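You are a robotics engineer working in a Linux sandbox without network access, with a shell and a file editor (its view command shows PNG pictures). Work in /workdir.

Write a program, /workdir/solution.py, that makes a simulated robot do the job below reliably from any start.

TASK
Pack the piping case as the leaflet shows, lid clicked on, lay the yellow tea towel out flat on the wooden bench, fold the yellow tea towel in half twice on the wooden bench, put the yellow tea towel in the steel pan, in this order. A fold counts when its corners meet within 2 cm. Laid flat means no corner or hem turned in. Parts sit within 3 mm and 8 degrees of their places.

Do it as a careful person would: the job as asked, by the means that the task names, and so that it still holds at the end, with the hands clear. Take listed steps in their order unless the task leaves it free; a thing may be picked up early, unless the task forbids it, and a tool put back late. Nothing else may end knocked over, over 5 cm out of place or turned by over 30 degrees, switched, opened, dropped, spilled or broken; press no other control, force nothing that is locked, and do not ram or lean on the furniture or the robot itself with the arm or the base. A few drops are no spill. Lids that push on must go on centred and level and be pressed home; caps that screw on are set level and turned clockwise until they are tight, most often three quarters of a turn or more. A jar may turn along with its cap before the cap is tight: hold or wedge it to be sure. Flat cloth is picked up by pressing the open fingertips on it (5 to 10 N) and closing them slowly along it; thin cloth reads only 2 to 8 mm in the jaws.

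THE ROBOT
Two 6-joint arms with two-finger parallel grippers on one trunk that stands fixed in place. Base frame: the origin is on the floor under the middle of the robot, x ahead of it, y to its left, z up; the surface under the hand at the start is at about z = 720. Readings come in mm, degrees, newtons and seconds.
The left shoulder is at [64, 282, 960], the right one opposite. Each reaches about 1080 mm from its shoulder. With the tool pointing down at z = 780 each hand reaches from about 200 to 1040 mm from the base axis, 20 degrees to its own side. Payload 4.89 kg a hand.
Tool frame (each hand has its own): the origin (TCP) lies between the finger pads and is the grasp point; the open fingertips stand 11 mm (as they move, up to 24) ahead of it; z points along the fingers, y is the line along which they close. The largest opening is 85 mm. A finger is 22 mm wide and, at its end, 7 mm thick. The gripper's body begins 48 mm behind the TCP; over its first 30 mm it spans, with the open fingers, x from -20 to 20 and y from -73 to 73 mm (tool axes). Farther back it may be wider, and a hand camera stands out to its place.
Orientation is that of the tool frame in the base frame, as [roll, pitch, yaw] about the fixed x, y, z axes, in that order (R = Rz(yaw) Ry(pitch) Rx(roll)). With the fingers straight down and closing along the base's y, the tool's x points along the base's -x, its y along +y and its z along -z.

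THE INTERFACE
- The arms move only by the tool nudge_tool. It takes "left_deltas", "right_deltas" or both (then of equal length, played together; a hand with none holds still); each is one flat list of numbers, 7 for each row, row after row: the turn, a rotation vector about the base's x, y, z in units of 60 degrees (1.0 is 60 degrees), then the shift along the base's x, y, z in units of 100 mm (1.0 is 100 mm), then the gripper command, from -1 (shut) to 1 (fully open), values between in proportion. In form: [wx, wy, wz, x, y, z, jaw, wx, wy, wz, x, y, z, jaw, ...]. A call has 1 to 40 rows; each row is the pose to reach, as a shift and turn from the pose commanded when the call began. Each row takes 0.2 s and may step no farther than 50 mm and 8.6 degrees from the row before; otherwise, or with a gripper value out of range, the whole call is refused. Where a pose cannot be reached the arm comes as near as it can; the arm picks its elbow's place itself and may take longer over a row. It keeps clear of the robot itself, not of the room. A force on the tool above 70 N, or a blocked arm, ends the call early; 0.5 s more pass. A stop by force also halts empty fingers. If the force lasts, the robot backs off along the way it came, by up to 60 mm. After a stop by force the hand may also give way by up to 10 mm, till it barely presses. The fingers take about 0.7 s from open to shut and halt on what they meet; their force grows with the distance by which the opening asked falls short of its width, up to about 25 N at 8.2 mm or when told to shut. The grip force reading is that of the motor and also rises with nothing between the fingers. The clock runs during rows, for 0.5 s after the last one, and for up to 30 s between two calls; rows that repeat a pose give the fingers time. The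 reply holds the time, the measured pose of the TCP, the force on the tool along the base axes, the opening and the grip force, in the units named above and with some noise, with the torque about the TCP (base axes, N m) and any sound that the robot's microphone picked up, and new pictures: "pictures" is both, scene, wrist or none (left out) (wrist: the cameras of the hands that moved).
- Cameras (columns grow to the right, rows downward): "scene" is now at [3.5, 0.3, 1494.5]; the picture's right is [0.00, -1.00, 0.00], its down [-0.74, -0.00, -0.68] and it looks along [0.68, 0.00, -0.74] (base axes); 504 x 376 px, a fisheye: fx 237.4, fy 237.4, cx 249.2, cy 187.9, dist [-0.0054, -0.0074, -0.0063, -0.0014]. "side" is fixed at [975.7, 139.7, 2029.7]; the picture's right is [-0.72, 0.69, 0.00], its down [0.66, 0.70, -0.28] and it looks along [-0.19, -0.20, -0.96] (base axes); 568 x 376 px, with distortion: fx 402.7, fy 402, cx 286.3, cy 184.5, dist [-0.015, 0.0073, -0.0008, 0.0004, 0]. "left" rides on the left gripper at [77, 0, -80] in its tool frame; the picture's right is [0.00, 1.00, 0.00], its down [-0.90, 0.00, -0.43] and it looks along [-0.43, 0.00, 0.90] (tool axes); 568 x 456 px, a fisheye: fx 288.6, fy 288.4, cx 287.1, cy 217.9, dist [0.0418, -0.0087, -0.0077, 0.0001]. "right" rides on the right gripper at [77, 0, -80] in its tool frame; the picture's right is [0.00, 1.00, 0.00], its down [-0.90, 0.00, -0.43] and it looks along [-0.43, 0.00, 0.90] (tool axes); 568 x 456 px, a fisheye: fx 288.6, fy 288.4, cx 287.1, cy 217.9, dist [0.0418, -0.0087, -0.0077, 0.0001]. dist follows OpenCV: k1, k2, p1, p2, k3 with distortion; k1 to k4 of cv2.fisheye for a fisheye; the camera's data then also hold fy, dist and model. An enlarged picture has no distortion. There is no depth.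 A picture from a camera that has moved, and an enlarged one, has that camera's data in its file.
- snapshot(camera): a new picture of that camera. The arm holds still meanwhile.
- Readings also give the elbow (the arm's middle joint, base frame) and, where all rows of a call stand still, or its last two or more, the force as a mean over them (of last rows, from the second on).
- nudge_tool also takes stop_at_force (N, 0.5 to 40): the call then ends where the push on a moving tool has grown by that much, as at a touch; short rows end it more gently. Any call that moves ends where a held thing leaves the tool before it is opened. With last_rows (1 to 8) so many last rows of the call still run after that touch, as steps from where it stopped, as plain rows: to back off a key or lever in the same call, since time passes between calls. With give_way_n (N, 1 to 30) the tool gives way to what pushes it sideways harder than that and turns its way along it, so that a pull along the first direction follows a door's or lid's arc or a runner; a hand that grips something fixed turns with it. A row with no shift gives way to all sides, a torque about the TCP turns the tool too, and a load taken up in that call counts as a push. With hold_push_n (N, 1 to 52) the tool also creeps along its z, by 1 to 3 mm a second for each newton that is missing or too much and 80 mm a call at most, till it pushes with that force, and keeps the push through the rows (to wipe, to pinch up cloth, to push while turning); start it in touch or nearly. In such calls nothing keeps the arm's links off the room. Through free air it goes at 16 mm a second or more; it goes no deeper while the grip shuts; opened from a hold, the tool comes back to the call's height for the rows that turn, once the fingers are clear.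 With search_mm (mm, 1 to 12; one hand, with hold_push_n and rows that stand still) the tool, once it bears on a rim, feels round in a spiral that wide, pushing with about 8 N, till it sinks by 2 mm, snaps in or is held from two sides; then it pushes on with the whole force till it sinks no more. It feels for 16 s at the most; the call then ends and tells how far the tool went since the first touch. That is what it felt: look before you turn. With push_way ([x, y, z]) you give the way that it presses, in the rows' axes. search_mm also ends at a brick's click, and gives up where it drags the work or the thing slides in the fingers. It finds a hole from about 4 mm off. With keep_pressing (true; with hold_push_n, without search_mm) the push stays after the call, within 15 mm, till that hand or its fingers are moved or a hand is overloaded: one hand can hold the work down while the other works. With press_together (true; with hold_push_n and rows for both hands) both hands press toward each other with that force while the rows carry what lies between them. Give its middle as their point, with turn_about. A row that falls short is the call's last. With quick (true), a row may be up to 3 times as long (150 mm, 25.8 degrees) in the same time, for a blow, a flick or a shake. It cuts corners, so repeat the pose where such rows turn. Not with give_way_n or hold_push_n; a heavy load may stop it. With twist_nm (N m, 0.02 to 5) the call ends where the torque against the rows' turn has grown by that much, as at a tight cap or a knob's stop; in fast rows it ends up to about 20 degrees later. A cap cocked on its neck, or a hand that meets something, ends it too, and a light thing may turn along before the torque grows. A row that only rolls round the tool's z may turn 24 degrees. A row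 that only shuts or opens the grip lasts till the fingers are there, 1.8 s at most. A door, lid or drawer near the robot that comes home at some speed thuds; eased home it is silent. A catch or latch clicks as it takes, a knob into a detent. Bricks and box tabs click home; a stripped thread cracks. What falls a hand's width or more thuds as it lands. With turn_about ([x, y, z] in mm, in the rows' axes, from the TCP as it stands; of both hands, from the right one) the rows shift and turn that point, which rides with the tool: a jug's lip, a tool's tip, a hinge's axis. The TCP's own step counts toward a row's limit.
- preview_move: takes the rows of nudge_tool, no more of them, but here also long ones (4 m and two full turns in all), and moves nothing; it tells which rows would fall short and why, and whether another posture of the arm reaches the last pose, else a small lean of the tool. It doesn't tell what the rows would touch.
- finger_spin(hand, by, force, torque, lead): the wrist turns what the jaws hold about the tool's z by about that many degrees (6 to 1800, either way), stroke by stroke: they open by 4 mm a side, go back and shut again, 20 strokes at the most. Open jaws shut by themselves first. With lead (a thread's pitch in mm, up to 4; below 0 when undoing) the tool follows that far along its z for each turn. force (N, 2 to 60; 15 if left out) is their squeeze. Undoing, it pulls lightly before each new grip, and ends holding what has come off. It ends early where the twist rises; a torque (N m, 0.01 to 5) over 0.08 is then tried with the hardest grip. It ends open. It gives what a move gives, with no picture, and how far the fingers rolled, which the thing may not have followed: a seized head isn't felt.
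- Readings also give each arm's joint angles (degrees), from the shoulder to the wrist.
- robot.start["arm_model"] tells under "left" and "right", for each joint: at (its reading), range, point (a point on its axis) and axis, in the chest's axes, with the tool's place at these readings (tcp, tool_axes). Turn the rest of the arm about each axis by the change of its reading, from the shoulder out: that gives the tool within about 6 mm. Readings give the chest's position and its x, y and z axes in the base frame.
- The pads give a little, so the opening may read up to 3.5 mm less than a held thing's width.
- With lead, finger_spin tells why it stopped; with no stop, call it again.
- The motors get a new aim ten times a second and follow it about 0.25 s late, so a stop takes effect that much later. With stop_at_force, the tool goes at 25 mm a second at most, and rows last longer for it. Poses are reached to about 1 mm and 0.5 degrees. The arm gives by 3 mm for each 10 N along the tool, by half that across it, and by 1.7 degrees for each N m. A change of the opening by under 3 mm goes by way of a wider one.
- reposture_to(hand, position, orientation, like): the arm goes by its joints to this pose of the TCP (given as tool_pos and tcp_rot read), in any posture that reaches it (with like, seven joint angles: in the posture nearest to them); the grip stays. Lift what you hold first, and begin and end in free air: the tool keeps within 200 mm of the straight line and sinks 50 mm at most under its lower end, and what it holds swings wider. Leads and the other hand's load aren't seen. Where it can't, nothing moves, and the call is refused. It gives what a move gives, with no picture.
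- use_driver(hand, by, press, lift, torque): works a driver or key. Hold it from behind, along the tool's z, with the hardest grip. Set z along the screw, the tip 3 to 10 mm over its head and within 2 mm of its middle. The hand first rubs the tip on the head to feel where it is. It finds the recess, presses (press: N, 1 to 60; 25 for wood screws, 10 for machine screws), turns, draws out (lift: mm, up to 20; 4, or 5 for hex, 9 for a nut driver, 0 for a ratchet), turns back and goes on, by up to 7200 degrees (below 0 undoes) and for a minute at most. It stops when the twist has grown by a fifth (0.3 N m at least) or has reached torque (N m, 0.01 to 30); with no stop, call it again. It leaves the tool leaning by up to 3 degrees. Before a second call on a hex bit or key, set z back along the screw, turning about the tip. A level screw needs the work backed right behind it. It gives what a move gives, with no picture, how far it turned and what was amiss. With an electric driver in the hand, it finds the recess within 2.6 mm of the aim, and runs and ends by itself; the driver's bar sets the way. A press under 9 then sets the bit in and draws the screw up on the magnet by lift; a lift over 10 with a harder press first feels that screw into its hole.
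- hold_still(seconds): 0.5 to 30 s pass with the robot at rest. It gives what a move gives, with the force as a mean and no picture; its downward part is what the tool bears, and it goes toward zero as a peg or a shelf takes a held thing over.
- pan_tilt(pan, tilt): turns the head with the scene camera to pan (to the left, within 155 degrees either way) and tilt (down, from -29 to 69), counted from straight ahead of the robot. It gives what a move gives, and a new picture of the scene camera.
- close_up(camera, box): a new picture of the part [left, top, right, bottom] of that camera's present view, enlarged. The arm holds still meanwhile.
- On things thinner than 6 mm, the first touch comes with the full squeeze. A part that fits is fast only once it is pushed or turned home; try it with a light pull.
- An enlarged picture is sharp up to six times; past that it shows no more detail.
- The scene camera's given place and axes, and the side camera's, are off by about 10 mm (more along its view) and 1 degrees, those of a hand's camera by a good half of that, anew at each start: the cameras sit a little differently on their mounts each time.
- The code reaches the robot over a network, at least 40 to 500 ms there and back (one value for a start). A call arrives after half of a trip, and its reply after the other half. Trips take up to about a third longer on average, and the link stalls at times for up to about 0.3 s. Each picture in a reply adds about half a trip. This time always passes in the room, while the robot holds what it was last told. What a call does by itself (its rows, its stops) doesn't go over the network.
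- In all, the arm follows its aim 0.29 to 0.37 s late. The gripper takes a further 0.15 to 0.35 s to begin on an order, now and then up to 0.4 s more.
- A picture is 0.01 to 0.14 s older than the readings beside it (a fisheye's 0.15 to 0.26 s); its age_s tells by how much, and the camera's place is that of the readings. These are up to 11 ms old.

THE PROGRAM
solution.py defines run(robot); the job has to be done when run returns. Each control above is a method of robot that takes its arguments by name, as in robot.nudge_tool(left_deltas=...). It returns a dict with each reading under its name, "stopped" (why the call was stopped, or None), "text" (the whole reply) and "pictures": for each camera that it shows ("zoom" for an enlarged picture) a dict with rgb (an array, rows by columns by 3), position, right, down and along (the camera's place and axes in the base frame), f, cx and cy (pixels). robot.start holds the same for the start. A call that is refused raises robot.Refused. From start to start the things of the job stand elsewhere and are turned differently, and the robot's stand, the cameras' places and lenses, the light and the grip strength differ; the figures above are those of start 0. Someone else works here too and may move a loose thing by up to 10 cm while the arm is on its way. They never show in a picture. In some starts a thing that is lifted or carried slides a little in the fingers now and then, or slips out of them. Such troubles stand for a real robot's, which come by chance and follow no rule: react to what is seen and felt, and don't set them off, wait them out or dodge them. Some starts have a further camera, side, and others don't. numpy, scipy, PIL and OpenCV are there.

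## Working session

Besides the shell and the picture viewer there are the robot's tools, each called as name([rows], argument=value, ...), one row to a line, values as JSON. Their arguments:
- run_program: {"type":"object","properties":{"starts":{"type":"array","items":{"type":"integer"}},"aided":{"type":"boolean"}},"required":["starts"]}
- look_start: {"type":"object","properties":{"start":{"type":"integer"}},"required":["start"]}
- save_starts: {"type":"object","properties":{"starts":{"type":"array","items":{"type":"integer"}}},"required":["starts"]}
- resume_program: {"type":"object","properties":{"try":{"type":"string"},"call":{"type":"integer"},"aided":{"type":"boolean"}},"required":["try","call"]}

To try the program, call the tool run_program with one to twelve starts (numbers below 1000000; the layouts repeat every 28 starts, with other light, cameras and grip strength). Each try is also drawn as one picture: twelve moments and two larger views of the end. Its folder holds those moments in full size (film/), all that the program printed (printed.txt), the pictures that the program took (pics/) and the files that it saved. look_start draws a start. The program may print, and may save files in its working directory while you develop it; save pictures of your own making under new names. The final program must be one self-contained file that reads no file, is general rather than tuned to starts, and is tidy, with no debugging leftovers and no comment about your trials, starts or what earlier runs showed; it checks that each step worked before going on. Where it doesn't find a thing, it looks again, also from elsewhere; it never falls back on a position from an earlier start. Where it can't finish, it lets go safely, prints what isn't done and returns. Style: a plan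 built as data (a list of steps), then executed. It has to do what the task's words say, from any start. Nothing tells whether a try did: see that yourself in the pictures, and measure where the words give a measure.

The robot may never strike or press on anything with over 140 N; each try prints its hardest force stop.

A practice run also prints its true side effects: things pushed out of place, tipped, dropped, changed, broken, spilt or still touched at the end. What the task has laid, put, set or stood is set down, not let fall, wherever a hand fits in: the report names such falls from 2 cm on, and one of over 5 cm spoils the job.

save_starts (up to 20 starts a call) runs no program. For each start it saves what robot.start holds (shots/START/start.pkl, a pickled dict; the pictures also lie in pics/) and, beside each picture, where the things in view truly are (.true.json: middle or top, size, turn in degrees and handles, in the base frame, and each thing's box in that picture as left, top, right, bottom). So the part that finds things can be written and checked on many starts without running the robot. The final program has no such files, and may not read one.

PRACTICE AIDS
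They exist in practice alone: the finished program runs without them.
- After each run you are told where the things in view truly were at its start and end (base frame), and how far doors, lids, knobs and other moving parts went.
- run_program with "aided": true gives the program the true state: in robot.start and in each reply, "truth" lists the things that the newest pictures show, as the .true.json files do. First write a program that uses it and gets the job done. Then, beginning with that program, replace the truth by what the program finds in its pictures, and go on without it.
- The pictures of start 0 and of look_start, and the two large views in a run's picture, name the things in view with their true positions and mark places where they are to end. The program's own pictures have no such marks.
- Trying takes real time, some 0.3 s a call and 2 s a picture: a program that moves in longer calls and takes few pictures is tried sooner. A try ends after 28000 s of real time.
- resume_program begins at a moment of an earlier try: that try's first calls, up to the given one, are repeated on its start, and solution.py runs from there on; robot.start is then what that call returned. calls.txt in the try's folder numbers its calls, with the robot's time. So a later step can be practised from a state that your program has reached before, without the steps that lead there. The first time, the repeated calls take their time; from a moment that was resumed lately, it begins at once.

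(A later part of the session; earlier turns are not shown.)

```bash
cd /workdir; python dev/sum.py 031 142 169 172 184
```

```text
#### 142
== lay the towel out flat
#316 t588 o0.28 z794 [115 260 137 84 171 236] | S42 r [118 88 ] -90  130 0 p3.4 p2.7
#337 t645 o0.42 z862 [224 262 240 195 63 443] | S107 l [46 0 ] 0 edge 120 441 p2.2 sp454
#351 t682 o0.31 z853 [277 307 227 160 118 430] N(374,0.6) (211,3.3) | S385 l [294 -8 ] -180  20 269  p2.2 sp219
#368 t730 o0.47 z766 [354 258 265 89 310 345] | S42 r [118 88 ] -90  130 0 p2.4
#378 t763 o0.32 z863 [347 119 43 249 131 355] | S190 l [45 8 ] 0 edge 120 441 p2.8 sp357 | S167  [134 40 ] 30  130 0
#397 t820 o0.29 z876 [316 337 46 115 337 311] | S106 r [45 8 ] 0 edge 120 441 p4.0 p4.5 p5.2 sp359
 | S42  [118 88 ] -90  130 0
#438 t937 o0.36 z869 [257 206 39 134 167 294] | S195 l [45 8 ] 0 edge 120 441 p0.0 p1.7 sp391 | S167  [134 40 ] 30  130 0
#463 t1010 o0.32 z872 [251 259 162 161 108 388] | S102 r [45 8 ] 0 edge 120 441 p4.0 p4.1 p2.4 sp399
#503 t1122 o0.37 z862 [283 334 191 147 165 416] N(201,7.7) (321,11.8) | S629 r [334 48 ] -157  20 269  p0.0 p1.9 sp350
#538 t1210 o0.54 z760 [376 334 186 100 276 420] | S42 r [118 88 ] -90  130 0 p4.0 p3.7 p3.7
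#572 t1298 o0.42 z866 [291 335 211 187 162 470] | S141 l [46 0 ] 0 edge 120 441 p1.2 p0.2 p2.3 sp456
#605 t1383 o0.39 z856 [275 348 256 123 164 397] N(232,6.6) | S370 l [294 -8 ] -180  20 269  p2.3 sp234
#622 t1429 o0.79 z756 [343 323 285 287 435 440] | S42 r [118 88 ] -90  130 0 p2.5
#632 t1462 o0.39 z867 [263 273 204 185 82 433] | S139 l [45 8 ] 0 edge 120 441 p2.0 sp432
#646 t1498 o0.39 z858 [270 316 256 140 130 417] N(226,31.3) | S619 l [334 48 ] -157  20 269  p2.4 sp232
#668 t1558 o0.79 z755 [362 276 286 253 363 458] F[15 67 44 21 ] w33 r-27 | S42 r [118 88 ] -90  130 0 p2.4
#678 t1593 o0.51 z862 [301 309 166 183 145 460] | S107 l [45 8 ] 0 edge 120 441 p1.9 sp462
#692 t1627 o0.35 z852 [353 290 163 258 133 471] N(231,42.5) | S629 l [334 40 ] -157  20 269  p2.7 sp253
TIMEUP
#### 169
== lay the towel out flat
#235 t417 o0.29 z788 [118 297 132 129 201 248] | S39 r [142 88 ] -90  130 0 p2.6
#245 t445 o0.37 z881 [252 304 212 244 471 107] | S28 l [ 53 -48 ] 0 edge 120 441 p2.1 sp469
#259 t483 o0.4 z872 [305 347 196 261 459 123] N(324,2.2) (236,31.4) | S228 l [181 168 ] -90  7 269  p2.4 sp248
#282 t540 o0.96 z737 [406 397 314 304 509 504] F[ 8 24 14 2 ] w13 r18 | S242 lr [ 21 -16 ] 0 edge 7 277  p2.2 p2.7 sp280
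#314 t624 o0.95 z737 [386 401 301 315 494 506] F[20 2 19 6 ] w11 r12 | S267 rl [181 168 ] -90  7 277  p2.3 p2.5 sp278
#343 t699 o0.97 z739 [410 378 315 316 502 507] F[ 1 24 32 -9 ] w19 r22 | S234 lr [ 21 -16 ] 0 edge 7 277  p2.3 p2.4 sp281
#379 t802 o0.96 z737 [380 401 314 316 494 509] F[ 9 -1 26 4 ] w9 r14 | S256 rl [181 168 ] -90  7 277  p2.3 p2.4 sp273
#408 t879 o0.98 z734 [415 390 317 315 509 514] F[ 4 16 19 -6 ] w12 r22 | S274 lr [ 21 -16 ] 0 edge 7 277  p2.3 p2.1 sp276
#440 t968 o0.94 z739 [382 401 297 316 491 503] F[18 2 20 3 ] w13 r16 | S251 rl [181 168 ] -90  7 277  p2.3 p2.3 sp268
#469 t1043 o0.95 z740 [411 375 312 313 494 510] F[ 3 15 35 -6 ] w13 r33 | S279 lr [ 21 -16 ] 0 edge 7 277  p2.4 p2.5 sp271
#503 t1134 o0.95 z741 [392 404 286 316 499 498] F[23 2 11 3 ] w15 r16 | S256 rl [181 168 ] -90  7 277  p2.4 p2.3 sp278
#532 t1209 o1.0 z727 [413 415 311 316 519 519] F[9 1 3 1 ] w9 r21
== fold the towel in half | S95 rl [245 112 ] -105  6 274 p2.6 p2.4
#553 t1264 o0.52 z728 [2 7 313 316 317 312] FOLD? [210 211 317 322 ]
== fold the towel in half again | S138 lr [ 21 -24 ] 0 edge 9 157 p2.2 p1.8 p1.9 p3.1 p1.5 p2.6
#615 t1421 o0.27 z748 [8 21 19 9 12 23] FOLD? [163 168 198 221 ]
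FAILED Missed("the towel's corners do not meet")
== lay the towel out flat
#617 t1423 o0.27 z748 [8 21 19 9 12 23] | S46 r [142 88 ] -90  130 0 p2.3
#627 t1454 o0.31 z868 [298 321 219 228 502 120] | S51 l [45 40 ] 0 edge 120 441 p2.5 sp473
#641 t1491 o0.41 z859 [372 347 262 205 495 158] N(356,2.2) (244,15.2) | S220 l [181 168 ] -90  7 269  p2.4 sp265
#664 t1549 o0.98 z732 [412 409 302 315 520 508] F[13 9 12 2 ] w11 r-17 | S169 rl [ 21 -40 ] 0 edge 7 376  p2.5 p2.4 sp382
#693 t1621 o1.0 z727 [412 411 316 315 520 517] F[ 8 5 -1 5 ] w6 r29
== fold the towel in half | S98 rl [245 112 ] -105  6 270 p2.2 p2.5
#714 t1675 o0.52 z734 [7 5 317 317 321 312] FOLD? [210 212 317 322 ]
== fold the towel in half again | S138 lr [ 21 -24 ] 0 edge 9 157 p2.1 p2.5 p2.0 p3.7 p2.2
TIMEUP
#### 172
== lay the towel out flat
#242 t474 o0.27 z784 [114 272 139 132 190 246] | S34 r [118 56 ] -90  130 0 p2.4
#252 t505 o0.38 z867 [210 294 242 166 59 441] | S51 l [ 46 -48 ] 0 edge 120 441 p2.3 sp472
#266 t540 o0.4 z855 [291 353 230 186 139 450] N(344,11.6) (224,6.1) | S202 l [262 136 ] -98  7 368  p2.5 sp363
#293 t599 o0.94 z751 [412 409 271 315 490 517] F[ 8 9 29 2 ] w19 r17 | S303 rl [ 221 -176 ] 82  7 376  p2.7 p2.9 sp375
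#324 t674 o0.98 z736 [411 414 314 293 523 501] F[-0 -2 -0 19 ] w8 r18 | S229 lr [230 144 ] -90  7 376  p2.2 p2.5 sp385
#358 t756 o1.0 z725 [410 414 314 313 520 516] F[-4 1 1 4 ] w7 r11
== fold the towel in half | S108 rl [310 -8 ] 180  6 272 p5.7 p2.3
#379 t814 o0.51 z726 [7 5 316 315 320 311] FOLD? [210 213 318 321 ]
== fold the towel in half again | S224 rl [29 -8 ] 0 edge 9 157 p3.5 p5.9
#400 t878 o0.26 z743 [45 2 51 7 52 7] FOLD? [161 165 207 212 ]
== put the towel in the pan | S4 r [ 203 -228 ] -54  12 0
  GATHER right 7.2 12.0
  BARE 0.489 4.4
FAILED Missed('the fingers do not get hold of the towel')
== lay the towel out flat
#415 t910 o0.25 z751 [49 6 54 5 54 7] | S33 r [118 56 ] -90  130 0 p2.4
#429 t958 o0.35 z860 [349 292 25 79 302 343] | S123 l [ 46 -48 ] 0 edge 120 441 p0.3 p3.6 p3.2 sp369
 | S104  [117 -32 ] 90  130 0
#465 t1057 o0.37 z869 [284 254 94 125 165 376] | S58 r [ 46 -48 ] 0 edge 120 441 p0.0 p2.4 sp426
#489 t1123 o0.35 z849 [290 320 113 127 217 368] N | S104  [117 -32 ] 90  130 0
#494 t1142 o0.33 z867 [277 278 97 114 191 369] | S58 r [ 46 -48 ] 0 edge 120 441 p2.2 sp444
#510 t1187 o0.32 z849 [295 286 120 139 197 350] N | S104  [117 -32 ] 90  130 0
#515 t1206 o0.4 z864 [278 192 97 133 154 324] | S58 r [ 46 -48 ] 0 edge 120 441 p0.1 p2.6 sp411
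#537 t1261 o0.33 z849 [294 351 118 133 235 390] N | S103  [117 -32 ] 90  130 0
TROUBLE Missed('the hands do not find the ends of a hem') | S69  [310 40 ] -150  20 0
#547 t1302 o0.28 z766 [192 175 96 125 87 249] | S34 r [118 56 ] -90  130 0 p4.2 p6.3 p5.0
#575 t1368 o0.33 z866 [283 314 99 96 224 365] | S52 l [ 46 -48 ] 0 edge 120 441 p2.0 sp424
#591 t1408 o0.28 z860 [278 311 114 101 244 348] N | S34  [118 56 ] -90  130 0
#596 t1432 o0.42 z867 [297 360 189 106 223 395] | S52 l [ 46 -48 ] 0 edge 120 441 p1.4 p1.9 sp422
#621 t1492 o0.29 z860 [288 335 124 100 250 382] N | S34  [118 56 ] -90  130 0
#626 t1515 o0.35 z867 [291 325 112 109 225 386] | S52 l [ 46 -48 ] 0 edge 120 441 p2.0 sp427
#642 t1554 o0.29 z858 [279 298 103 105 225 360] N | S34  [118 56 ] -90  130 0
#647 t1577 o0.39 z867 [295 301 124 114 211 377] | S52 l [ 46 -48 ] 0 edge 120 441 p2.3 sp426
#661 t1613 o0.29 z859 [272 284 89 108 213 351] N | S34  [118 56 ] -90  130 0
TROUBLE Missed('the hands do not find the ends of a hem') | S26  [333 -56 ] 90  20 0
TIMEUP
#### 184
== lay the towel out flat
#324 t665 o0.28 z783 [115 268 141 59 148 251] | S62 l [110 40 ] 90  130 0 p2.0
#335 t703 o0.35 z861 [227 285 250 194 35 472] | S35 r [54 8 ] 0 edge 120 441 p2.3 sp475
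#349 t745 o0.41 z848 [336 338 225 162 174 474] N(232,8.3) | S339 r [294 40 ] -180  20 269  p2.5 sp256
#368 t795 o0.8 z755 [367 334 289 312 445 475] F[42 41 43 45 ] w19 r-27 | S147 rl [ 22 -16 ] 0 edge 7 277  p2.4 p2.6 sp279
#399 t877 o0.96 z738 [391 397 315 312 502 505] F[14 2 18 5 ] w8 r16 | S277 rl [165 216 ] -90  7 277  p2.3 p2.5 sp280
#428 t952 o1.0 z730 [414 415 314 313 519 521] F[ 3 -4 5 1 ] w6 r-2
== fold the towel in half | S135 rl [198 112 ] -90  6 277 p2.2 p2.8
#453 t1026 o0.51 z739 [14 10 317 313 318 312] FOLD? [209 211 320 324 ]
== fold the towel in half again | S147 rl [ 22 -24 ] 0 edge 9 156 p2.1 p2.5 p2.5 p2.7 p2.3
#509 t1181 o0.36 z748 [192 236 47 5 193 235] FOLD? [204 212 252 278 ]
FAILED Missed("the towel's corners do not meet")
== lay the towel out flat
#511 t1183 o0.36 z748 [192 236 47 5 193 235] | S59 r [117 32 ] -90  130 0 p2.3
#521 t1217 o0.29 z860 [317 375 41 77 374 312] | S51 l [46 40 ] 0 edge 120 441 p2.6 sp407 | S59  [110 40 ] 90  130 0
#538 t1275 o0.29 z860 [361 172 283 131 453 123] | S51 r [46 40 ] 0 edge 120 441 p2.8 sp461
#556 t1326 o0.33 z853 [355 338 240 164 473 181] N(232,3.0) (388,4.0) | S353 r [206 24 ] -180  20 368  p5.0 p3.8 p2.9 sp401
#595 t1434 o0.46 z39 [237 352 261 218 448 180] | S58 r [117 32 ] -90  130 0
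TROUBLE Displaced('the towel is not where it was')
#604 t1455 o0.46 z39 [237 352 261 218 448 180] | S58 r [117 32 ] -90  130 0 p0.1 p0.1 p0.0 p0.3
TROUBLE Missed('the fingers do not get hold of the towel')
#639 t1534 o0.46 z39 [237 352 261 218 448 180] | S58 r [117 32 ] -90  130 0 p0.0 p0.0 p0.0 p0.0
TROUBLE Missed('the fingers do not get hold of the towel')
#674 t1614 o0.46 z39 [237 352 261 218 448 180] | S58 r [117 32 ] -90  130 0
TROUBLE Displaced('the towel is not where it was')
#684 t1639 o0.46 z39 [237 352 261 218 448 180] | S58 r [117 32 ] -90  130 0 p0.0 p0.0 p0.2 p0.1
TROUBLE Missed('the fingers do not get hold of the towel')
#719 t1718 o0.46 z39 [237 352 261 218 448 180] | S58 r [117 32 ] -90  130 0 p0.0 p0.0 p0.0 p0.1
TROUBLE Missed('the fingers do not get hold of the towel')
#754 t1796 o0.46 z39 [237 352 261 218 448 180] | S58 r [117 32 ] -90  130 0 p0.0 p0.2 p0.0 p0.1
TROUBLE Missed('the fingers do not get hold of the towel')
#789 t1880 o0.46 z39 [237 352 261 218 448 180] | S58 r [117 32 ] -90  130 0 p0.0 p0.1 p0.0 p0.2
TROUBLE Missed('the fingers do not get hold of the towel')
#824 t1959 o0.46 z39 [237 352 261 218 448 180] | S58 r [117 32 ] -90  130 0
TROUBLE Displaced('the towel is not where it was')
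#834 t1984 o0.46 z39 [237 352 261 218 448 180] | S58 r [117 32 ] -90  130 0
TROUBLE Displaced('the towel is not where it was')
#844 t2010 o0.46 z39 [237 352 261 218 448 180] | S58 r [117 32 ] -90  130 0 p0.1 p0.1 p0.2 p0.0
TROUBLE Missed('the fingers do not get hold of the towel')
#879 t2092 o0.46 z39 [237 352 261 218 448 180] | S58 r [117 32 ] -90  130 0
TROUBLE Displaced('the towel is not where it was')
#889 t2117 o0.46 z39 [237 352 261 218 448 180] | S58 r [117 32 ] -90  130 0 p0.0 p0.0 p0.0 p0.0
TROUBLE Missed('the fingers do not get hold of the towel')
FAILED Failed('the towel does not lie flat')
```

```bash
cd /workdir; for s in 173 189; do echo "#### $s"; grep -v "^#.*nudge_tool.*None$" runs/031_start$s/log.txt | grep -v "^  box\|casefit\|^TRUTH" | cut -c1-170 | grep -v "^#[0-9]* t[0-9]* *\(snapshot\|nudge_tool\)[^s]*$" | tail -n +1 | awk 'length>0' | head -0; done; head -c 2500 runs/031_start173/log.txt; echo; cat exp/rec.py exp/obs.py
```

```text
#### 173
#### 189
===== find the things of the job
#1 t2 r2 nudge  l5 [657.6, 451.6, 1129.9] F[0.3, -0.3, 0.4] w85.3 g0.0 r5 [603.6, -173.3, 1130.6] F[0.6, 0.6, 0.1] w85.2 g0.1 
#2 t5 r5 nudge  l9 [390.7, 590.8, 1130.5] F[-0.5, 0.1, -0.1] w85.3 g0.0 
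#3 t8 r9 nudge  r10 [767.9, -439.1, 1050.0] F[0.0, 0.3, -0.3] w85.2 g0.0 
#4 t0 r11 snaps right  taken:
#5 t10 r13 nudge  r6 [868.0, -438.8, 1041.8] F[-0.5, 0.2, -0.2] w85.2 g0.1 
#6 t0 r15 snaps right  taken:
#7 t14 r19 nudge  r11 [876.4, -87.0, 1041.7] F[0.2, -0.4, 0.2] w85.2 g0.2 
#8 t0 r21 snaps right  taken:
#9 t17 r24 nudge  r11 [763.4, -70.2, 1049.4] F[0.0, 0.1, -0.2] w85.2 g0.0 
#10 t0 r25 snaps right  taken:
#11 t22 r29 nudge  r19 [390.0, -590.2, 1129.6] F[0.7, -0.1, -0.1] w85.2 g0.2 
#12 t26 r33 nudge  l15 [767.3, 321.0, 1050.2] F[0.2, 0.4, -1.1] w85.3 g0.1 
#13 t0 r34 snaps left  taken:
#14 t29 r36 nudge  l6 [868.3, 321.0, 1041.2] F[-1.1, -0.2, 0.2] w85.3 g0.0 
#15 t0 r39 snaps left  taken:
  box (215.0, 275.0, 40.0) 0.82 white
#16 t34 r47 nudge  l13 [648.7, 311.2, 870.0] F[-0.6, 0.2, -0.5] w85.3 g0.0 
#17 t0 r49 snaps left  taken:
#18 t38 r53 nudge  l13 [625.9, 352.5, 956.9] F[1.3, 0.0, 0.4] w85.3 g0.2 
#19 t0 r55 snaps left  taken:
#20 t42 r58 nudge  l13 [664.0, 400.0, 876.8] F[0.1, -0.4, 0.9] w85.3 g0.0 
#21 t0 r60 snaps left  taken:
#22 t46 r64 nudge  l12 [389.7, 590.0, 1130.6] F[0.4, 0.5, 1.0] w85.3 g0.0 
#23 t53 r71 nudge  r29 [632.5, 310.7, 871.2] F[0.0, -1.0, -0.7] w85.2 g0.0 
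#24 t0 r73 snaps right  taken:
#25 t59 r78 nudge  r23 [618.5, 329.3, 1013.0] F[-0.4, -0.4, 0.2] w85.2 g0.2 
#26 t0 r81 snaps right  taken:
#27 t65 r86 nudge  r23 [580.2, 332.5, 877.6] F[0.4, 0.0, 0.0] w85.2 g0.0 
#28 t0 r88 snaps right  taken:
  box (215.0, 275.0, 40.0) 0.83 white
  box (194.0, 106.0, 57.0) 0.94 pale
  box (220.0, 240.0, 8.0) 0.62 dark_grey
===== put the brown tip on its peg
#29 t82 r125 nudge  r24 [592.9, -497.4, 1139.8] F[-0.7, 0.0, 0.1] w85.2 g0.0 
#30 t84 r128 nudge  r9 [391.0, -588.5, 1129.6] F[-0.5, -0.8, 0.3] w85.2 g0.0 
#31 t89 r132 nudge  l17 [793.8, 306.7, 845.8] F[0.4, -0.5, -0.3] w85.3 g0.0 
#32 t0 r134 snaps left  taken:
PLAN brown left 4 [ 0.  0. -1.] None None
#33 t92 r138 nudge  l5 [736.3, 316.1, 803.3] F[0.5, -0.3, 1.5] w37.6 g0.0 
#34 t0 r140 snaps left  taken:
#35 t93 r142 nudge  l1 [734.2, 316.6, 792.4] F[0.0, -0.4, 0.6] w37.6 g0.0 
#36 t96 r144 nudge  l8 [735.3, 316.5, 754.5] F[0.0, -0.1, -0.4] w37.6 g0.0 
#37 t98 r146 nudge  l2 [735.4, 316.5, 754.4] F[-0.04, -0.05, -0.12] w26.3 g0.1 
#38 t100 r149 

# ======== development only: logs every call, keeps readings beside pictures
import json as _json
_LOG=[]
def log(*a):
    if not _LOG: _LOG.append(open('log.txt','a'))
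    print(*a,file=_LOG[0],flush=True)
def _js(o): return o.tolist() if hasattr(o,'tolist') else str(o)
class Rec:
    def __init__(s,robot):
        s._r=robot; s.start=robot.start; s.Refused=robot.Refused; s.truth={}; s.n=0; s.tag=''; s.last=robot.start; s.t0=time.time()
        s._take(robot.start); s.f=open('shots.jsonl','a')
    def _take(s,r):
        tr=r.get('truth')
        if tr:
            for t in (tr['things'] if isinstance(tr,dict) else tr): s.truth[t['name']]=t
        if 'left_tool_pos' in r: s.last=r
    def __getattr__(s,name):
        def call(**kw):
            t=time.time(); r=getattr(s._r,name)(**kw); s._take(r)
            if name!='preview_move': s.n+=1
            hands=[h for h in HANDS if h+'_deltas' in kw]
            odd=[f'{k}:{str(v)[:90]}' for k,v in r.items() if not k.startswith(('left_','right_','left joints','right joints','chest','head','stopped')) and k not in('text','pictures','time','truth')]
            log(f"#{s.n} t{r.get('time',0):.0f} r{time.time()-s.t0:.0f} {name[:5]}",kw.get('camera',''),*[f"{h[0]}{len(kw[h+'_deltas'])//7} {r[h+'_tool_pos']} F{r.get(h+'_mean force',r[h+'_ft_force'])} w{r[h+'_gripper_width']} g{r[h+'_finger_force']}" for h in hands],(r.get('stopped') or '')[:60],*odd)
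            for cam,p in (r.get('pictures') or {}).items():
                print(_json.dumps(dict(n=s.n,cam=cam,camera=kw.get('camera',cam),tag=s.tag,pic={k:v for k,v in p.items() if k!='rgb'},reading={k:v for k,v in s.last.items() if k.startswith(('left_','right_'))},truth=s.truth),default=_js),file=s.f,flush=True)
            return r
        return call
import os,re
START=int(re.search(r'start(\d+)',os.getcwd()).group(1)) if 'start' in os.getcwd() else 0
CAP=4000
G={}
class TimeUp(BaseException): pass
_log=log
def tlog(robot,what):
    t=robot.truth.get('yellow tea towel')
    if t:
        C=np.array(t['own_corners']); D=cdist(C,C)
        _log('TRUTH',what,'open',t['lies_open'],'top',t['top_z'],'corners',C.astype(int).tolist(),'d01,32,03,12,02,13',np.round([D[0,1],D[3,2],D[0,3],D[1,2],D[0,2],D[1,3]]).astype(int).tolist())
def peek(what):
    rig=G['rig']; robot=rig.robot; robot.tag=what; robot.truth.pop('yellow tea towel',None)
    for h in rig.opening:
        if not rig.is_empty(h): robot.snapshot(camera=h)
    tlog(robot,what); _log('  tips',np.array([rig.fingertips(h) for h in HANDS]).astype(int).tolist()); robot.tag=''
def log(*a):
    if a[0]=='PEEK': return 'rig' in G and a[1]=='laid' and peek(a[1])
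    _log(*a)
_run=run
def run(robot):
    import traceback
    robot=Rec(robot); ow=ClothHands.watch; ol=Rig.look; oh=ClothHands.holds_all; om=Folder.pan_has_moved; orl=ClothHands.release
    if START%4==0: Closer.PUSH=6.0
    def watch(self,place=None):
        G['rig']=self.rig; robot.tag='watch'; c=ow(self,place); tlog(robot,'watch'); robot.tag=''; return c
    def look(self,camera):
        if time.time()-robot.t0>CAP: raise TimeUp()
        return ol(self,camera)
    def holds_all(self,hand,aim):
        robot.tag='gather'; ok=oh(self,hand,aim); tlog(robot,'gather'); _log('  tips',[self.rig.fingertips(hand).astype(int).tolist()]); robot.tag=''
        return ok
    def pan_has_moved(self,hand):
        robot.tag='overpan'; r=om(self,hand); tlog(robot,'overpan'); robot.tag=''; G['pan']=1; return r
    def release(self,hands,scheme=None):
        if G.pop('pan',0): peek('inpan')
        orl(self,hands,scheme)
    ClothHands.watch=watch; Rig.look=look; ClothHands.holds_all=holds_all; Folder.pan_has_moved=pan_has_moved; ClothHands.release=release
    try: _run(robot)
    except TimeUp: log('TIMEUP'); print('TIMEUP')
    except Exception: log(traceback.format_exc()); print('CRASH')
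```

```bash
cd /workdir; cat src/j_hands.py; cat src/d_rig.py
```

```text
# ---------------------------------------------------------------- handling cloth

class ClothHands:
    """Looks at the towel, pinches it up, carries it and lays it down."""

    def __init__(self, rig, scene):
        self.rig, self.scene, self.planner = rig, scene, Planner(rig)
        self.holding, self.pinched = {}, {}

    @property
    def cloth(self):
        return self.scene.things["towel"]

    def watch(self, place=None):
        """The towel's outline. While a hand holds the towel, one picture of the given place has to do."""
        rig, views, cloth = self.rig, [], None
        place = self.cloth.middle if place is None else place
        for _ in range(1 if self.holding else 3):
            view = rig.look_at(place, 330.0 if self.holding else 440.0, [hand for hand in HANDS if hand not in self.holding], aim=12.0)
            views += [view] if view else []
            cloth = self.scene.find_towel(views) if views else None
            if cloth is None or cloth.sure.mean() > 0.995:
                break
            place = (cloth.middle + cloth.outline[~cloth.sure].mean(0)) / 2
        if cloth is None and not self.holding:
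            cloth = self.scene.find_towel(self.scene.overview())
        if cloth is None:
            raise Missed("the towel is not in sight")
        if self.scene.is_closed:
            self.scene.find_pan(views, 0.7, self.scene.things["pan"].pose.p)
            self.scene.follow_closed_case(views)
        return cloth

    def placements(self, taken, needed, wanted, turn_step, cell):
        """Frames on the bench, spread evenly, in which the `needed` rectangle is free: each with a cost that is low
        where the `wanted` one has room to spare. A rectangle is given as where it begins and ends along x, and its width."""
        def rim(begin, end, width):
            corners = np.array([[begin, -width / 2, 0], [end, -width / 2, 0], [end, width / 2, 0], [begin, width / 2, 0]])
            return np.vstack([np.linspace(a, b, 6, endpoint=False) for a, b in zip(corners, np.roll(corners, -1, 0))])

        bench, found = self.scene.bench, {}
        places = np.array([(back - BENCH[0] / 2, left, 0) for back in range(14, 470, 8) for left in range(-440, 441, 8)], float)
        origins = bench.pose.to_base(places) * [1, 1, 0] + UP * self.scene.floor
        for yaw in bench.yaw + np.arange(0, 360, turn_step):
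            axes = level_frame(np.zeros(3), yaw)
            usable = np.flatnonzero(taken.plan_distance(origins[:, None] + axes.to_base(rim(*needed))).min(1) > 4)
            spare = taken.plan_distance(origins[usable, None] + axes.to_base(rim(*wanted)))
            costs = np.clip(24 - spare.min(1), 0, 30) + 0.8 * np.clip(-spare, 0, 80).mean(1)
            for cost, k in sorted(zip(costs, usable), key=lambda entry: entry[0]):
                found.setdefault((yaw, *((places[k, :2] + [BENCH[0] / 2, cell / 2]) // cell)), (level_frame(origins[k], yaw), cost))
        return list(found.values())

    def run_in_over_edge(self, frame, width):
        """How far short of this frame hanging cloth is clear of the bench's front edge; None if that is no way to it."""
        back = self.scene.bench.pose.to_local(frame.to_base([[0, -width / 2, 0], [0, width / 2, 0]]))[:, 0] + BENCH[0] / 2
        outward = frame.r[:, 0] @ self.scene.bench.pose.r[:, 0]
        return (back.max() + 40) / outward if outward > 0.93 and back.min() < 60 else None

    # ---- pinching

    def touch_down(self, hand, tool, opening):
        """Lowers the open fingertips till they bear; tells at which height the tool then is."""
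        rig = self.rig
        rig.move({hand: [tool.shifted(UP * 18)]}, 30.0, opening, settle=1)
        rig.move({hand: [tool.shifted(UP * -8)]}, 4.0, stop_at_force=4.0)
        return rig.pose(hand).p[2]

    def nip(self, hand, tool, opening, force):
        """Presses the open fingertips on the cloth and closes them slowly; tells how thick the cloth between them is."""
        rig = self.rig
        tool = Pose(at_height(tool.p, self.touch_down(hand, tool, opening)), tool.r)
        rig.play({hand: [(tool, width) for width in (opening, *np.linspace(opening, 8, int(opening / 6)))]}, **pressing(force))
        rig.jaws([hand], 0.0, **pressing(force))
        for _ in range(3):
            if rig.squeeze(hand) < 17:
                rig.play({hand: [(rig.pose(hand).shifted(UP * 1.5), 3.5)]})
                rig.jaws([hand], 0.0)
        return rig.width(hand)

    def smooth_out(self, hand, opening, creep=np.zeros(3)):
        """Opens the fingers while they bear on the cloth, which spreads the ridge that they have made."""
        rig = self.rig
        with contextlib.suppress(Dropped):
            rig.move({hand: [rig.pose(hand).shifted(UP * -14)]}, 3.0, stop_at_force=2.5)
            rig.play({hand: [(rig.pose(hand).shifted(creep * share), opening * share) for share in np.linspace(0, 1.2, 10).clip(0, 1)]},
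                     **pressing(3.5))
        rig.jaws([hand], opening)

    def displacement(self, hand, around, radius):
        """How far the towel's outline near a point has moved since it was last watched."""
        sheet = Sheet.around(at_height(around, self.cloth.middle[2]), (2 * radius + 40,) * 2, 2.0)
        newer = Cloth.find(self.scene.without([self.rig.look(hand)], "leaflet", "case", "lid"), sheet)
        shift = newer and self.cloth.shift_to(newer, sheet.frame.p, radius)
        if shift is None:
            raise Displaced("the towel is not where it was")
        return shift

    def hover(self, hand, scheme):
        """Brings the hand over its pinch and makes sure that the towel is still there; tells the tool's pose for the pinch."""
        aim, tool = scheme.pinches[hand], scheme.lifting[hand][0]
        try:
            self.rig.travel(hand, tool.shifted(UP * HOVER), opening=aim.opening, settle=1)
        except Blocked:
            self.planner.refused[hand].append(tool)
            raise
        if scheme.at_corners:
            return tool.shifted(self.displacement(hand, aim.point + heading(aim.yaw) * 20, 65.0))
        if not self.holding and np.linalg.norm(self.displacement(hand, aim.point, 230.0)) > 9:
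            raise Displaced("the towel is not where it was")
        return tool

    def pinch(self, hand, aim, tool):
        """Pinches the cloth up from above; tells whether the fingers hold it."""
        rig, (least, most), harder, deeper = self.rig, aim.thickness, 0, 0
        for attempts_left in (3, 2, 1, 0):
            opening, width = aim.opening + 4 * harder, 0.0
            with contextlib.suppress(Dropped):
                width = self.nip(hand, tool.shifted(heading(aim.yaw) * -deeper), opening, aim.force + 1.4 * min(harder, 2))
                log('  PINCH',hand,3-attempts_left,width,rig.squeeze(hand),harder,aim.force)
            if width > (least if attempts_left else HELD_WIDTH) and (width < most or attempts_left < 2):
                return True
            harder, deeper = harder + (1 if width < most else -1), deeper + 4 * (width < ONE_LAYER[0])
            if rig.width(hand) > HELD_WIDTH:
                self.smooth_out(hand, opening)
            rig.jaws([hand], rig.width(hand) + 8, wait=1)
            rig.shift(hand, UP * 25, speed=15.0)
        return False

    def gather(self, hand, aim, tool):
        """Sweeps the edges of a stack of layers against the finger that pins it, and lifts them a little;
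        tells whether the fingers hold them all. If they do not, the stack is let down again."""
        def pose(width, height=None):
            axes = turn(np.cross(UP, aim.anchor), -min(math.degrees(math.atan(5 / (width + 7))), 12)) @ tool.r
            point = tool.advanced(finger_reach(aim.opening)).p + aim.anchor * (aim.opening - width) / 2 - axes[:, 2] * finger_reach(width)
            return Pose(at_height(point, height or point[2]), axes)

        rig, widths = self.rig, np.linspace(aim.opening, 12, int(aim.opening / 6))
        height = self.touch_down(hand, pose(aim.opening), aim.opening)
        rig.play({hand: [(pose(width, height), width) for width in (aim.opening, *widths)]}, **pressing(aim.force))
        rig.jaws([hand], 0.0, **pressing(aim.force))
        shut = rig.pose(hand)
        log('  GATHER',hand,rig.width(hand),rig.squeeze(hand))
        with contextlib.suppress(Dropped):
            rig.move({hand: [shut.shifted(UP * 20), shut.shifted(UP * 55 + aim.anchor * 12)]}, 12.0, settle=2)
            if self.holds_all(hand, aim):
                return True
            rig.move({hand: [shut.shifted(UP * 20), shut.shifted(UP * 3)]}, 12.0)
        rig.jaws([hand], RELEASE_OPENING, over=3)
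        return False

    def holds_all(self, hand, aim):
        """Whether the bench is bare where the corner of the stack lay that the hand has just lifted."""
        view = self.rig.look(hand)
        across, along = np.meshgrid(np.arange(13 - aim.opening / 2, aim.opening / 2 - 14), np.arange(-45.0, 25.0))
        strip = aim.point + across[..., None] * aim.anchor + along[..., None] * heading(aim.yaw)
        covered = np.mean(view.sample(yellow_cloth(view).astype(np.float32), view.project(strip)) > 0.5)
        log('  BARE',round(covered,3),self.rig.width(hand))
        return self.rig.width(hand) > aim.thickness[0] and covered < 0.03

    def take(self, hand, scheme):
        aim = scheme.pinches[hand]
        if not (self.pinch if aim.anchor is None else self.gather)(hand, aim, self.hover(hand, scheme)):
            self.rig.rise([hand], self.scene.floor + 110)
            raise Missed("the fingers do not get hold of the towel")
        self.holding[hand], self.pinched[hand] = scheme.flips[hand], aim.point

    def check_holds(self):
        if any(self.rig.width(hand) < HELD_WIDTH for hand in self.holding):
            raise Dropped("the towel has left the fingers")

    def smooth_corner(self, hand, onward):
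        """Lets go of a corner that has come down on the free bench, and strokes it out."""
        rig = self.rig
        aim = Aim.of(rig.pose(hand), self.holding[hand])
        for creep in np.outer([1, 0.6, 0], onward * 32 + heading(aim.yaw) * 5) if aim.point[2] < self.scene.floor + 22 else ():
            ends = [rig.pose(hand).shifted(creep)]
            if self.scene.taken().plan_distance(aim.point + creep + onward * 26) > 0 and rig.arms[hand].fits(ends)[0] \
                    and rig.clearance(hand, ends, RELEASE_OPENING, ignore=Planner.IGNORED)[0] > 7:
                log('  SMOOTH',hand,round(np.linalg.norm(creep)))
                return self.smooth_out(hand, RELEASE_OPENING, creep)

    def release(self, hands, scheme=None):
        """Lets go, in the way that the scheme just followed calls for."""
        rig, lay = self.rig, scheme and scheme.lay
        for hand in hands if lay and lay.hem_leads else ():
            self.smooth_corner(hand, lay.frame.r[:, 0])
        rig.jaws(hands, lay.opening if lay else RELEASE_OPENING, over=3, wait=1)
        self.holding = {hand: flip for hand, flip in self.holding.items() if hand not in hands}
        if lay and lay.lean:
            rig.move(scheme.leaving, 8.0)
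        rig.rise(hands, max(self.scene.floor + 120, *(rig.pose(hand).p[2] + 30 for hand in hands)))

    # ---- carrying

    @property
    def span(self):
        return dist(*(self.rig.fingertips(hand) for hand in HANDS))

    def stretch(self, longest):
        """Moves the hands apart till the cloth between them is taut."""
        rig, apart = self.rig, unit(self.rig.fingertips("left") - self.rig.fingertips("right"))
        goals = {}
        for hand, side in zip(HANDS, (1, -1)):
            poses = [rig.pose(hand).shifted(apart * side * by) for by in np.linspace(0, max(longest - self.span, 10) / 2, 12)]
            usable = rig.arms[hand].fits(poses) & (rig.clearance(hand, poses, ignore=Planner.IGNORED) > 12)
            goals[hand] = [poses[int(np.argmin(np.append(usable[1:], False)))]]
        with contextlib.suppress(OutOfReach):
            rig.move(goals, 2.5, stop_at_force=2.5)

    def replan(self, schemes, middle, taut):
        """The first of the schemes from where the hands are now, or else the best of the others that holds the cloth alike.
        Once the cloth is taut, its span tells which of them fit it: a pleat may shorten it, but it hardly stretches."""
        def misfit(scheme):
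            return max(scheme.hang.span - span, 3 * (span - scheme.hang.span))

        first, measured = schemes[0], taut and len(self.holding) == 2
        span = self.span if measured else first.hang.span
        alike = [replace(scheme, pinches={}) for scheme in schemes if scheme.hang.sides == first.hang.sides]
        limit = min(map(misfit, alike)) + 1
        for slack in (2 + 2 * first.hang.loose, 28):
            fitting = [replace(scheme, hang=scheme.hang.spanning(span - slack)) if measured else scheme
                       for scheme in alike if misfit(scheme) < limit]
            scheme = misfit(first) < limit and self.planner.work_out(fitting[0], middle, self.holding)
            scheme = scheme or self.planner.choose(fitting, middle, self.holding)
            if scheme:
                return scheme
        raise Blocked("there is no way to lay the towel down")

    def lift(self, schemes, middle, speed, spares=()):
        """Takes the towel up, over `middle`, by the best of these schemes, and tells which that is.
        The `spares` are for the case that it turns out to hang otherwise than thought."""
        rig = self.rig
        scheme = self.planner.choose(schemes, middle, self.holding)
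        if scheme is None:
            raise Unreachable("the hands have no way to take the towel")
        log('SCHEME',round(scheme.cost),{h:(np.round(a.point).astype(int).tolist(),round(a.yaw)) for h,a in scheme.pinches.items()},np.round(self.scene.bench.pose.to_local(scheme.lay.frame.p)[:2]+[347,0]),round(wrap(bearing(scheme.lay.frame.r[:,0])-self.scene.bench.yaw)),'edge' if scheme.lay.over_edge else '',scheme.lay.height,round(scheme.hang.span),{h[0]:[round(tilt_of(-q.r[:,2])) for q in scheme.lifting[h]+scheme.laying[h]] for h in scheme.lifting})
        for hand in set(HANDS) - set(scheme.lifting):
            rig.park(hand)
        for hand in scheme.pinches:
            self.take(hand, scheme)
        if scheme.pinches:
            scheme = self.replan([scheme, *schemes], middle, not scheme.hang.loose)
        rig.move(scheme.lifting, speed, settle=2)
        if scheme.hang.loose:
            self.check_holds()
            self.stretch(max(option.hang.span for option in [scheme, *spares]) + 34)
            log('  span',round(self.span),'expected',round(scheme.hang.span))
            log('PEEK','taut')
            scheme = self.replan([scheme, *schemes, *spares], np.mean([rig.fingertips(hand) for hand in HANDS], 0), True)
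            rig.move(scheme.lifting, speed, settle=1)
        self.check_holds()
        return scheme

    def lay(self, scheme, speed):
        self.rig.move(scheme.laying, speed, settle=1)
        log('PEEK','laid' if len(self.holding)==2 and scheme.lay.height<40 else '')
        self.check_holds()
# ---------------------------------------------------------------- moving the robot

class Dropped(Failed):
    """What a hand held has left it."""


class Blocked(Failed):
    """A move is not possible, or did not get to its end."""


class OutOfReach(Blocked):
    """A move has ended short of a pose that the arm cannot take."""


@dataclass
class Outcome:
    touched: bool
    sounds: str


def pressing(force):
    """The options of a move that keeps pushing straight down."""
    return dict(hold_push_n=force, push_way=[0, 0, -1])


class Rig:
    """The robot's controls, with a record of where its arms are and what they have to keep clear of."""

    ARM_GAP, LINK_MARGIN = 14.0, 8.0
    TRUNK = {"crossbeam": ((28, 0, -182), (300, 1160, 40)), "mast": ((-90, 0, 200), (90, 90, 720)),
             "head": ((-45, 0, 560), (150, 160, 170))}

    def __init__(self, robot):
        self.robot = robot
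        self.reading = robot.start
        self.arms = {hand: Arm(hand, robot.start) for hand in HANDS}
        self.opening = {hand: self.width(hand) if self.width(hand) > 8 else 0.0 for hand in HANDS}
        self.mounts = {camera: np.zeros(6) for camera in HANDS + ("scene",)}
        self.floor = 720.0
        chest = np.array(robot.start["chest position"])
        self.things = {name: Box(Pose(chest + middle, np.eye(3)), np.array(size, float)) for name, (middle, size) in self.TRUNK.items()}

    # ---- readings

    def pose(self, hand):
        axes = Rotation.from_euler("xyz", self.reading[hand + "_tcp_rot"], degrees=True).as_matrix()
        return Pose(np.array(self.reading[hand + "_tool_pos"], float), axes)

    def fingertips(self, hand):
        return self.pose(hand).advanced(finger_reach(self.width(hand))).p

    def width(self, hand):
        return float(self.reading[hand + "_gripper_width"])

    def squeeze(self, hand):
        return float(self.reading[hand + "_finger_force"])

    def spread(self, hand):
        """How far apart the fingers are, or are about to be."""
        return max(self.opening[hand], self.width(hand))

    def force(self, hand):
        return np.array(self.reading.get(hand + "_mean force", self.reading[hand + "_ft_force"]), float)

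    def picture(self, camera):
        return self.robot.snapshot(camera=camera)["pictures"][camera]

    def look(self, camera):
        """A new picture, with the robot's own parts marked as hidden."""
        return self.view_of(camera, self.picture(camera))

    def close_up(self, camera, box, masked=True):
        reply = self.robot.close_up(camera=camera, box=[int(round(v)) for v in box])
        return self.view_of(camera, reply["pictures"]["zoom"], masked)

    def view_of(self, camera, picture, masked=True):
        view = View(camera, picture, self.mounts[camera])
        for hand in HANDS:
            centres, radii = body_spheres(self.arms[hand], [self.pose(hand)], self.width(hand))
            view.hide(centres[0], radii)
        if masked and camera in HANDS:
            view.hide_gripper(self.pose(camera), self.width(camera), 1.5 if self.mounts[camera].any() else 8.0)
        return view

    # ---- what is in the way

    def clearance(self, hand, poses, opening=None, load=(), ignore=()):
        """For each pose, the least gap between the arm and the room."""
        opening = self.spread(hand) if opening is None else opening
        centres, radii = body_spheres(self.arms[hand], poses, opening, load)
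        gaps = centres[..., 2] - self.floor
        if "bench" in ignore:
            gaps = np.where(radii > 7, gaps, np.inf)
        for name, box in self.things.items():
            if name not in ignore:
                gaps = np.minimum(gaps, box.distance(centres))
        return (gaps - radii - self.LINK_MARGIN * (radii > LINK_RADIUS)).min(1)

    def arm_gap(self, tracks):
        """For each row of the hands' tracks, the gap between the arms; a hand without a track stands still."""
        return gap_between(*(body_spheres(self.arms[hand], tracks.get(hand, [self.pose(hand)]), self.spread(hand))
                             for hand in HANDS))

    # ---- moves

    def play(self, rows, **options):
        """Sends rows of (pose, opening) for one hand or both, in as many calls as it takes."""
        origin = {hand: self.pose(hand) for hand in rows}
        count, done, sounds = len(next(iter(rows.values()))), 0, ""
        while done < count:
            first, done = done, done + 1
            while done < min(count, first + 40) and all(
                    np.linalg.norm(turn_between(origin[hand].r, rows[hand][done][0].r)) < 160 for hand in rows):
                done += 1
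            deltas = {}
            for hand, track in rows.items():
                numbers = []
                for pose, opening in track[first:done]:
                    numbers += [*turn_between(origin[hand].r, pose.r) / 60, *(pose.p - origin[hand].p) / 100,
                                np.clip(2 * opening / FULL_OPENING - 1, -1, 1)]
                    self.opening[hand] = opening
                deltas[hand + "_deltas"] = [float(v) for v in numbers]
                origin[hand] = pose
            reply = self.reading = self.robot.nudge_tool(pictures="none", **deltas, **options)
            sounds += str(reply.get("heard", ""))
            stopped = reply["stopped"] or ""
            if "held thing" in stopped:
                raise Dropped(stopped)
            if "as much as was asked" in stopped or (stopped and "search_mm" in options):
                return Outcome(True, sounds)
            if stopped:
                raise Blocked(stopped)
            if "out of reach" in reply["text"]:
                raise OutOfReach("a pose was out of reach")
        return Outcome(False, sounds)

    def move(self, tracks, speed=45.0, opening=None, settle=0, **options):
        """Follows waypoints, as many for each hand, at up to `speed` mm a row, easing in and out."""
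        tracks = {hand: [self.pose(hand)] + list(track) for hand, track in tracks.items()}
        legs = np.max([[max(dist(a.p, b.p) / speed, np.linalg.norm(turn_between(a.r, b.r)) / 7.5, 1e-6)
                        for a, b in zip(track, track[1:])] for track in tracks.values()], 0)
        marks = np.concatenate([[0], np.cumsum(legs)])
        easing = [0.4, 0.75] if speed > 12 and marks[-1] > 1.5 else []
        steps = easing + [1.0] * max(math.ceil(marks[-1] - 2 * sum(easing)), 0 if easing else 1) + easing[::-1]
        places = np.interp(np.cumsum(steps) / sum(steps) * marks[-1], marks, np.arange(len(marks)))
        rows = {}
        for hand, track in tracks.items():
            jaw = self.opening[hand] if opening is None else opening
            legs = np.minimum(places.astype(int), len(track) - 2)
            rows[hand] = [(track[k].toward(track[k + 1], s - k), jaw) for k, s in zip(legs, places)]
            rows[hand] += rows[hand][-1:] * settle
        return self.play(rows, **options)

    def shift(self, hand, by, **how):
        return self.move({hand: [self.pose(hand).shifted(by)]}, **how)

    def rise(self, hands, level):
        """Lifts these hands to a level, as straight up as their arms allow and as far as they keep clear of each other."""
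        goals = {hand: self._raised(self.arms[hand], self.pose(hand), level) or self.pose(hand).advanced(-60) for hand in hands}
        tracks = {hand: [self.pose(hand).toward(goal, share) for share in np.linspace(0, 1, 11)] for hand, goal in goals.items()}
        gaps = self.arm_gap(tracks)
        last = max(int(np.argmin(np.append(gaps > min(self.ARM_GAP, gaps[0] - 2), False))) - 1, 3)
        with contextlib.suppress(OutOfReach):
            self.move({hand: [track[last]] for hand, track in tracks.items()}, 22.0)

    def jaws(self, hands, opening, over=1, wait=0, **options):
        """Opens or shuts the fingers evenly over some rows, in place."""
        return self.play({hand: [(self.pose(hand), self.opening[hand] + (opening - self.opening[hand]) * min(k / over, 1))
                                 for k in range(1, over + wait + 1)] for hand in hands}, **options)

    def set_down(self, hand):
        """Lowers what a hand holds straight down till it rests, lets go of it and withdraws."""
        with contextlib.suppress(Failed):
            self.shift(hand, UP * (self.floor - self.fingertips(hand)[2]), speed=4.0, stop_at_force=4.0)
        self.jaws([hand], self.width(hand) + 15, wait=2)
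        self.shift(hand, UP * 50, speed=20.0)

    def route(self, hand, goal, start=None, beside=None, margin=12.0, **how):
        """A clear way to goal, as low and direct as will do, with the other hand at `beside`; None if there is none."""
        arm, start, beside = self.arms[hand], start or self.pose(hand), beside or self.pose(other(hand))
        ends = self.clearance(hand, [start, goal], **how)
        if not arm.fits([goal])[0] or ends[1] < 0 or self.arm_gap({hand: [goal], other(hand): [beside]})[0] < self.ARM_GAP:
            return None
        detours = [(0, 0), (90, 0), (60, 120), (200, 60)]
        for (apart, aside), level in itertools.product(detours, self.floor + np.array([0, 90, 130, 180, 250, 330, 420])):
            vias = []
            for end in (start, goal):
                away = (end.advanced(-150).p - beside.advanced(-150).p) * [1, 1, 0]
                detour = (unit(away) * apart + [0, aside * arm.mirror[1], 0]) * (np.linalg.norm(away) < 450)
                vias.append(self._raised(arm, end.shifted(detour), level))
            if not all(vias):
                continue
            path = [start] + line(start, vias[0]) + arm.swing(*vias) + line(vias[1], goal)
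            needed = np.minimum(margin, [min(ends[k] + 0.15 * dist(q.p, end.p) - 1 for k, end in enumerate((start, goal)))
                                         for q in path])
            if arm.follows(path) and (self.clearance(hand, path, **how) >= needed).all():
                gaps = self.arm_gap({hand: path, other(hand): [beside]})
                if gaps.min() > min(self.ARM_GAP, gaps[0] - 2):
                    return path[1:]
        return None

    @staticmethod
    def _raised(arm, pose, level):
        """The pose lifted to a level, and drawn in or out as far as the arm needs to reach it."""
        if pose.p[2] >= level:
            return pose
        inward = unit((arm.base - pose.p) * [1, 1, 0])
        options = [Pose(at_height(pose.p + inward * by, level), pose.r) for by in (0, 20, 45, 80, 130, 200, -40, -90)]
        fits = arm.fits(options)
        return options[int(np.argmax(fits))] if fits.any() else None

    def travel(self, hand, goal, speed=45.0, opening=None, settle=0, **how):
        """Goes to goal by a clear way; the other arm, if it holds nothing, withdraws first."""
        if self.is_empty(other(hand)):
            self.park(other(hand))
        path = self.route(hand, goal, opening=max(self.spread(hand), opening or 0), **how)
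        if path is None:
            raise Blocked(f"the {hand} hand has no clear way")
        self.move({hand: path}, speed, opening, settle)

    def travel_to_any(self, options, opening=None, margin=15.0, speed=45.0, **how):
        """Goes to the first of these (hand, pose) that can be reached, and tells which hand went; else None."""
        usable = np.zeros(len(options), bool)
        for hand in HANDS:
            own = [k for k, option in enumerate(options) if option[0] == hand]
            if own:
                poses = [options[k][1] for k in own]
                usable[own] = self.arms[hand].fits(poses) & (self.clearance(hand, poses, opening, **how) > margin)
                if not self.is_empty(other(hand)):
                    usable[own] &= self.arm_gap({hand: poses}) > 2 * self.ARM_GAP
        for k in np.flatnonzero(usable)[:8]:
            try:
                self.travel(*options[k], speed, opening, settle=1, **how)
                return options[k][0]
            except Blocked:
                continue
        return None

    def look_at(self, target, distance, hands=HANDS, yaw=None, slant=0.0, aim=14.0):
        """A picture of the target from as near to this view as a hand can get; None if no hand can."""
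        ranked = []
        for hand in hands:
            away = np.asarray(target) - self.arms[hand].base
            for tilt in slant + np.arange(0, 60 - slant, 8.0):
                for swing in (0, 25, -25, 50, -50, 80, -80, 115, -115, 180):
                    for farther in (1.0, 1.2, 1.5, 2.0):
                        pose = camera_pose(target, distance * farther, (bearing(away) if yaw is None else yaw) + swing, tilt, aim)
                        cost = tilt + 0.25 * abs(swing) + 30 * farther + np.linalg.norm(away) / 25
                        ranked.append((cost, hand, pose))
        hand = self.travel_to_any([option[1:] for option in sorted(ranked, key=lambda option: option[0])], FULL_OPENING)
        return hand and self.look(hand)

    def is_empty(self, hand):
        return self.opening[hand] > 5

    def resting_pose(self, hand):
        arm = self.arms[hand]
        return Pose(arm.base + np.array([330, 170, 170]) * arm.mirror, pointing_down(20 * arm.mirror[1]))

    def is_parked(self, hand):
        return dist(self.pose(hand).p, self.resting_pose(hand).p) < 10

    def way_round(self, hand, goal):
        """A way to goal for an arm that is caught behind the other one: its joints first swing it into the open."""
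        arm, start = self.arms[hand], self.pose(hand)
        swings = itertools.product((-25, -10, 0, 15), (-50, -25, -10, 0), (-30, 0, 25, 45), (-60, -30, 0, 30), (-30, 0, 30), (0,))
        vias = [arm.pose(arm.joints(start) + swing) for swing in swings]
        gaps = np.where(arm.fits(vias) & (self.clearance(hand, vias) > 20), self.arm_gap({hand: vias}), 0)
        needed = min(self.clearance(hand, [start])[0] - 1, 12), min(self.arm_gap({})[0] - 2, self.ARM_GAP)
        paths = (arm.swing(start, via) for via, gap in zip(vias, gaps) if gap > 2 * self.ARM_GAP)
        clear = (path for path in paths
                 if self.arm_gap({hand: path}).min() > needed[1] and self.clearance(hand, path).min() > needed[0] and arm.follows(path))
        for path in sorted(clear, key=lambda path: -self.arm_gap({hand: path[-1:]})[0])[:10]:
            rest = self.route(hand, goal, path[-1])
            if rest:
                return path + rest
        return None

    def park(self, hand):
        if not self.is_parked(hand):
            path = self.route(hand, self.resting_pose(hand)) or self.way_round(hand, self.resting_pose(hand))
            if path is None:
                raise Blocked(f"the {hand} hand has no clear way back")
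            self.move({hand: path})
```

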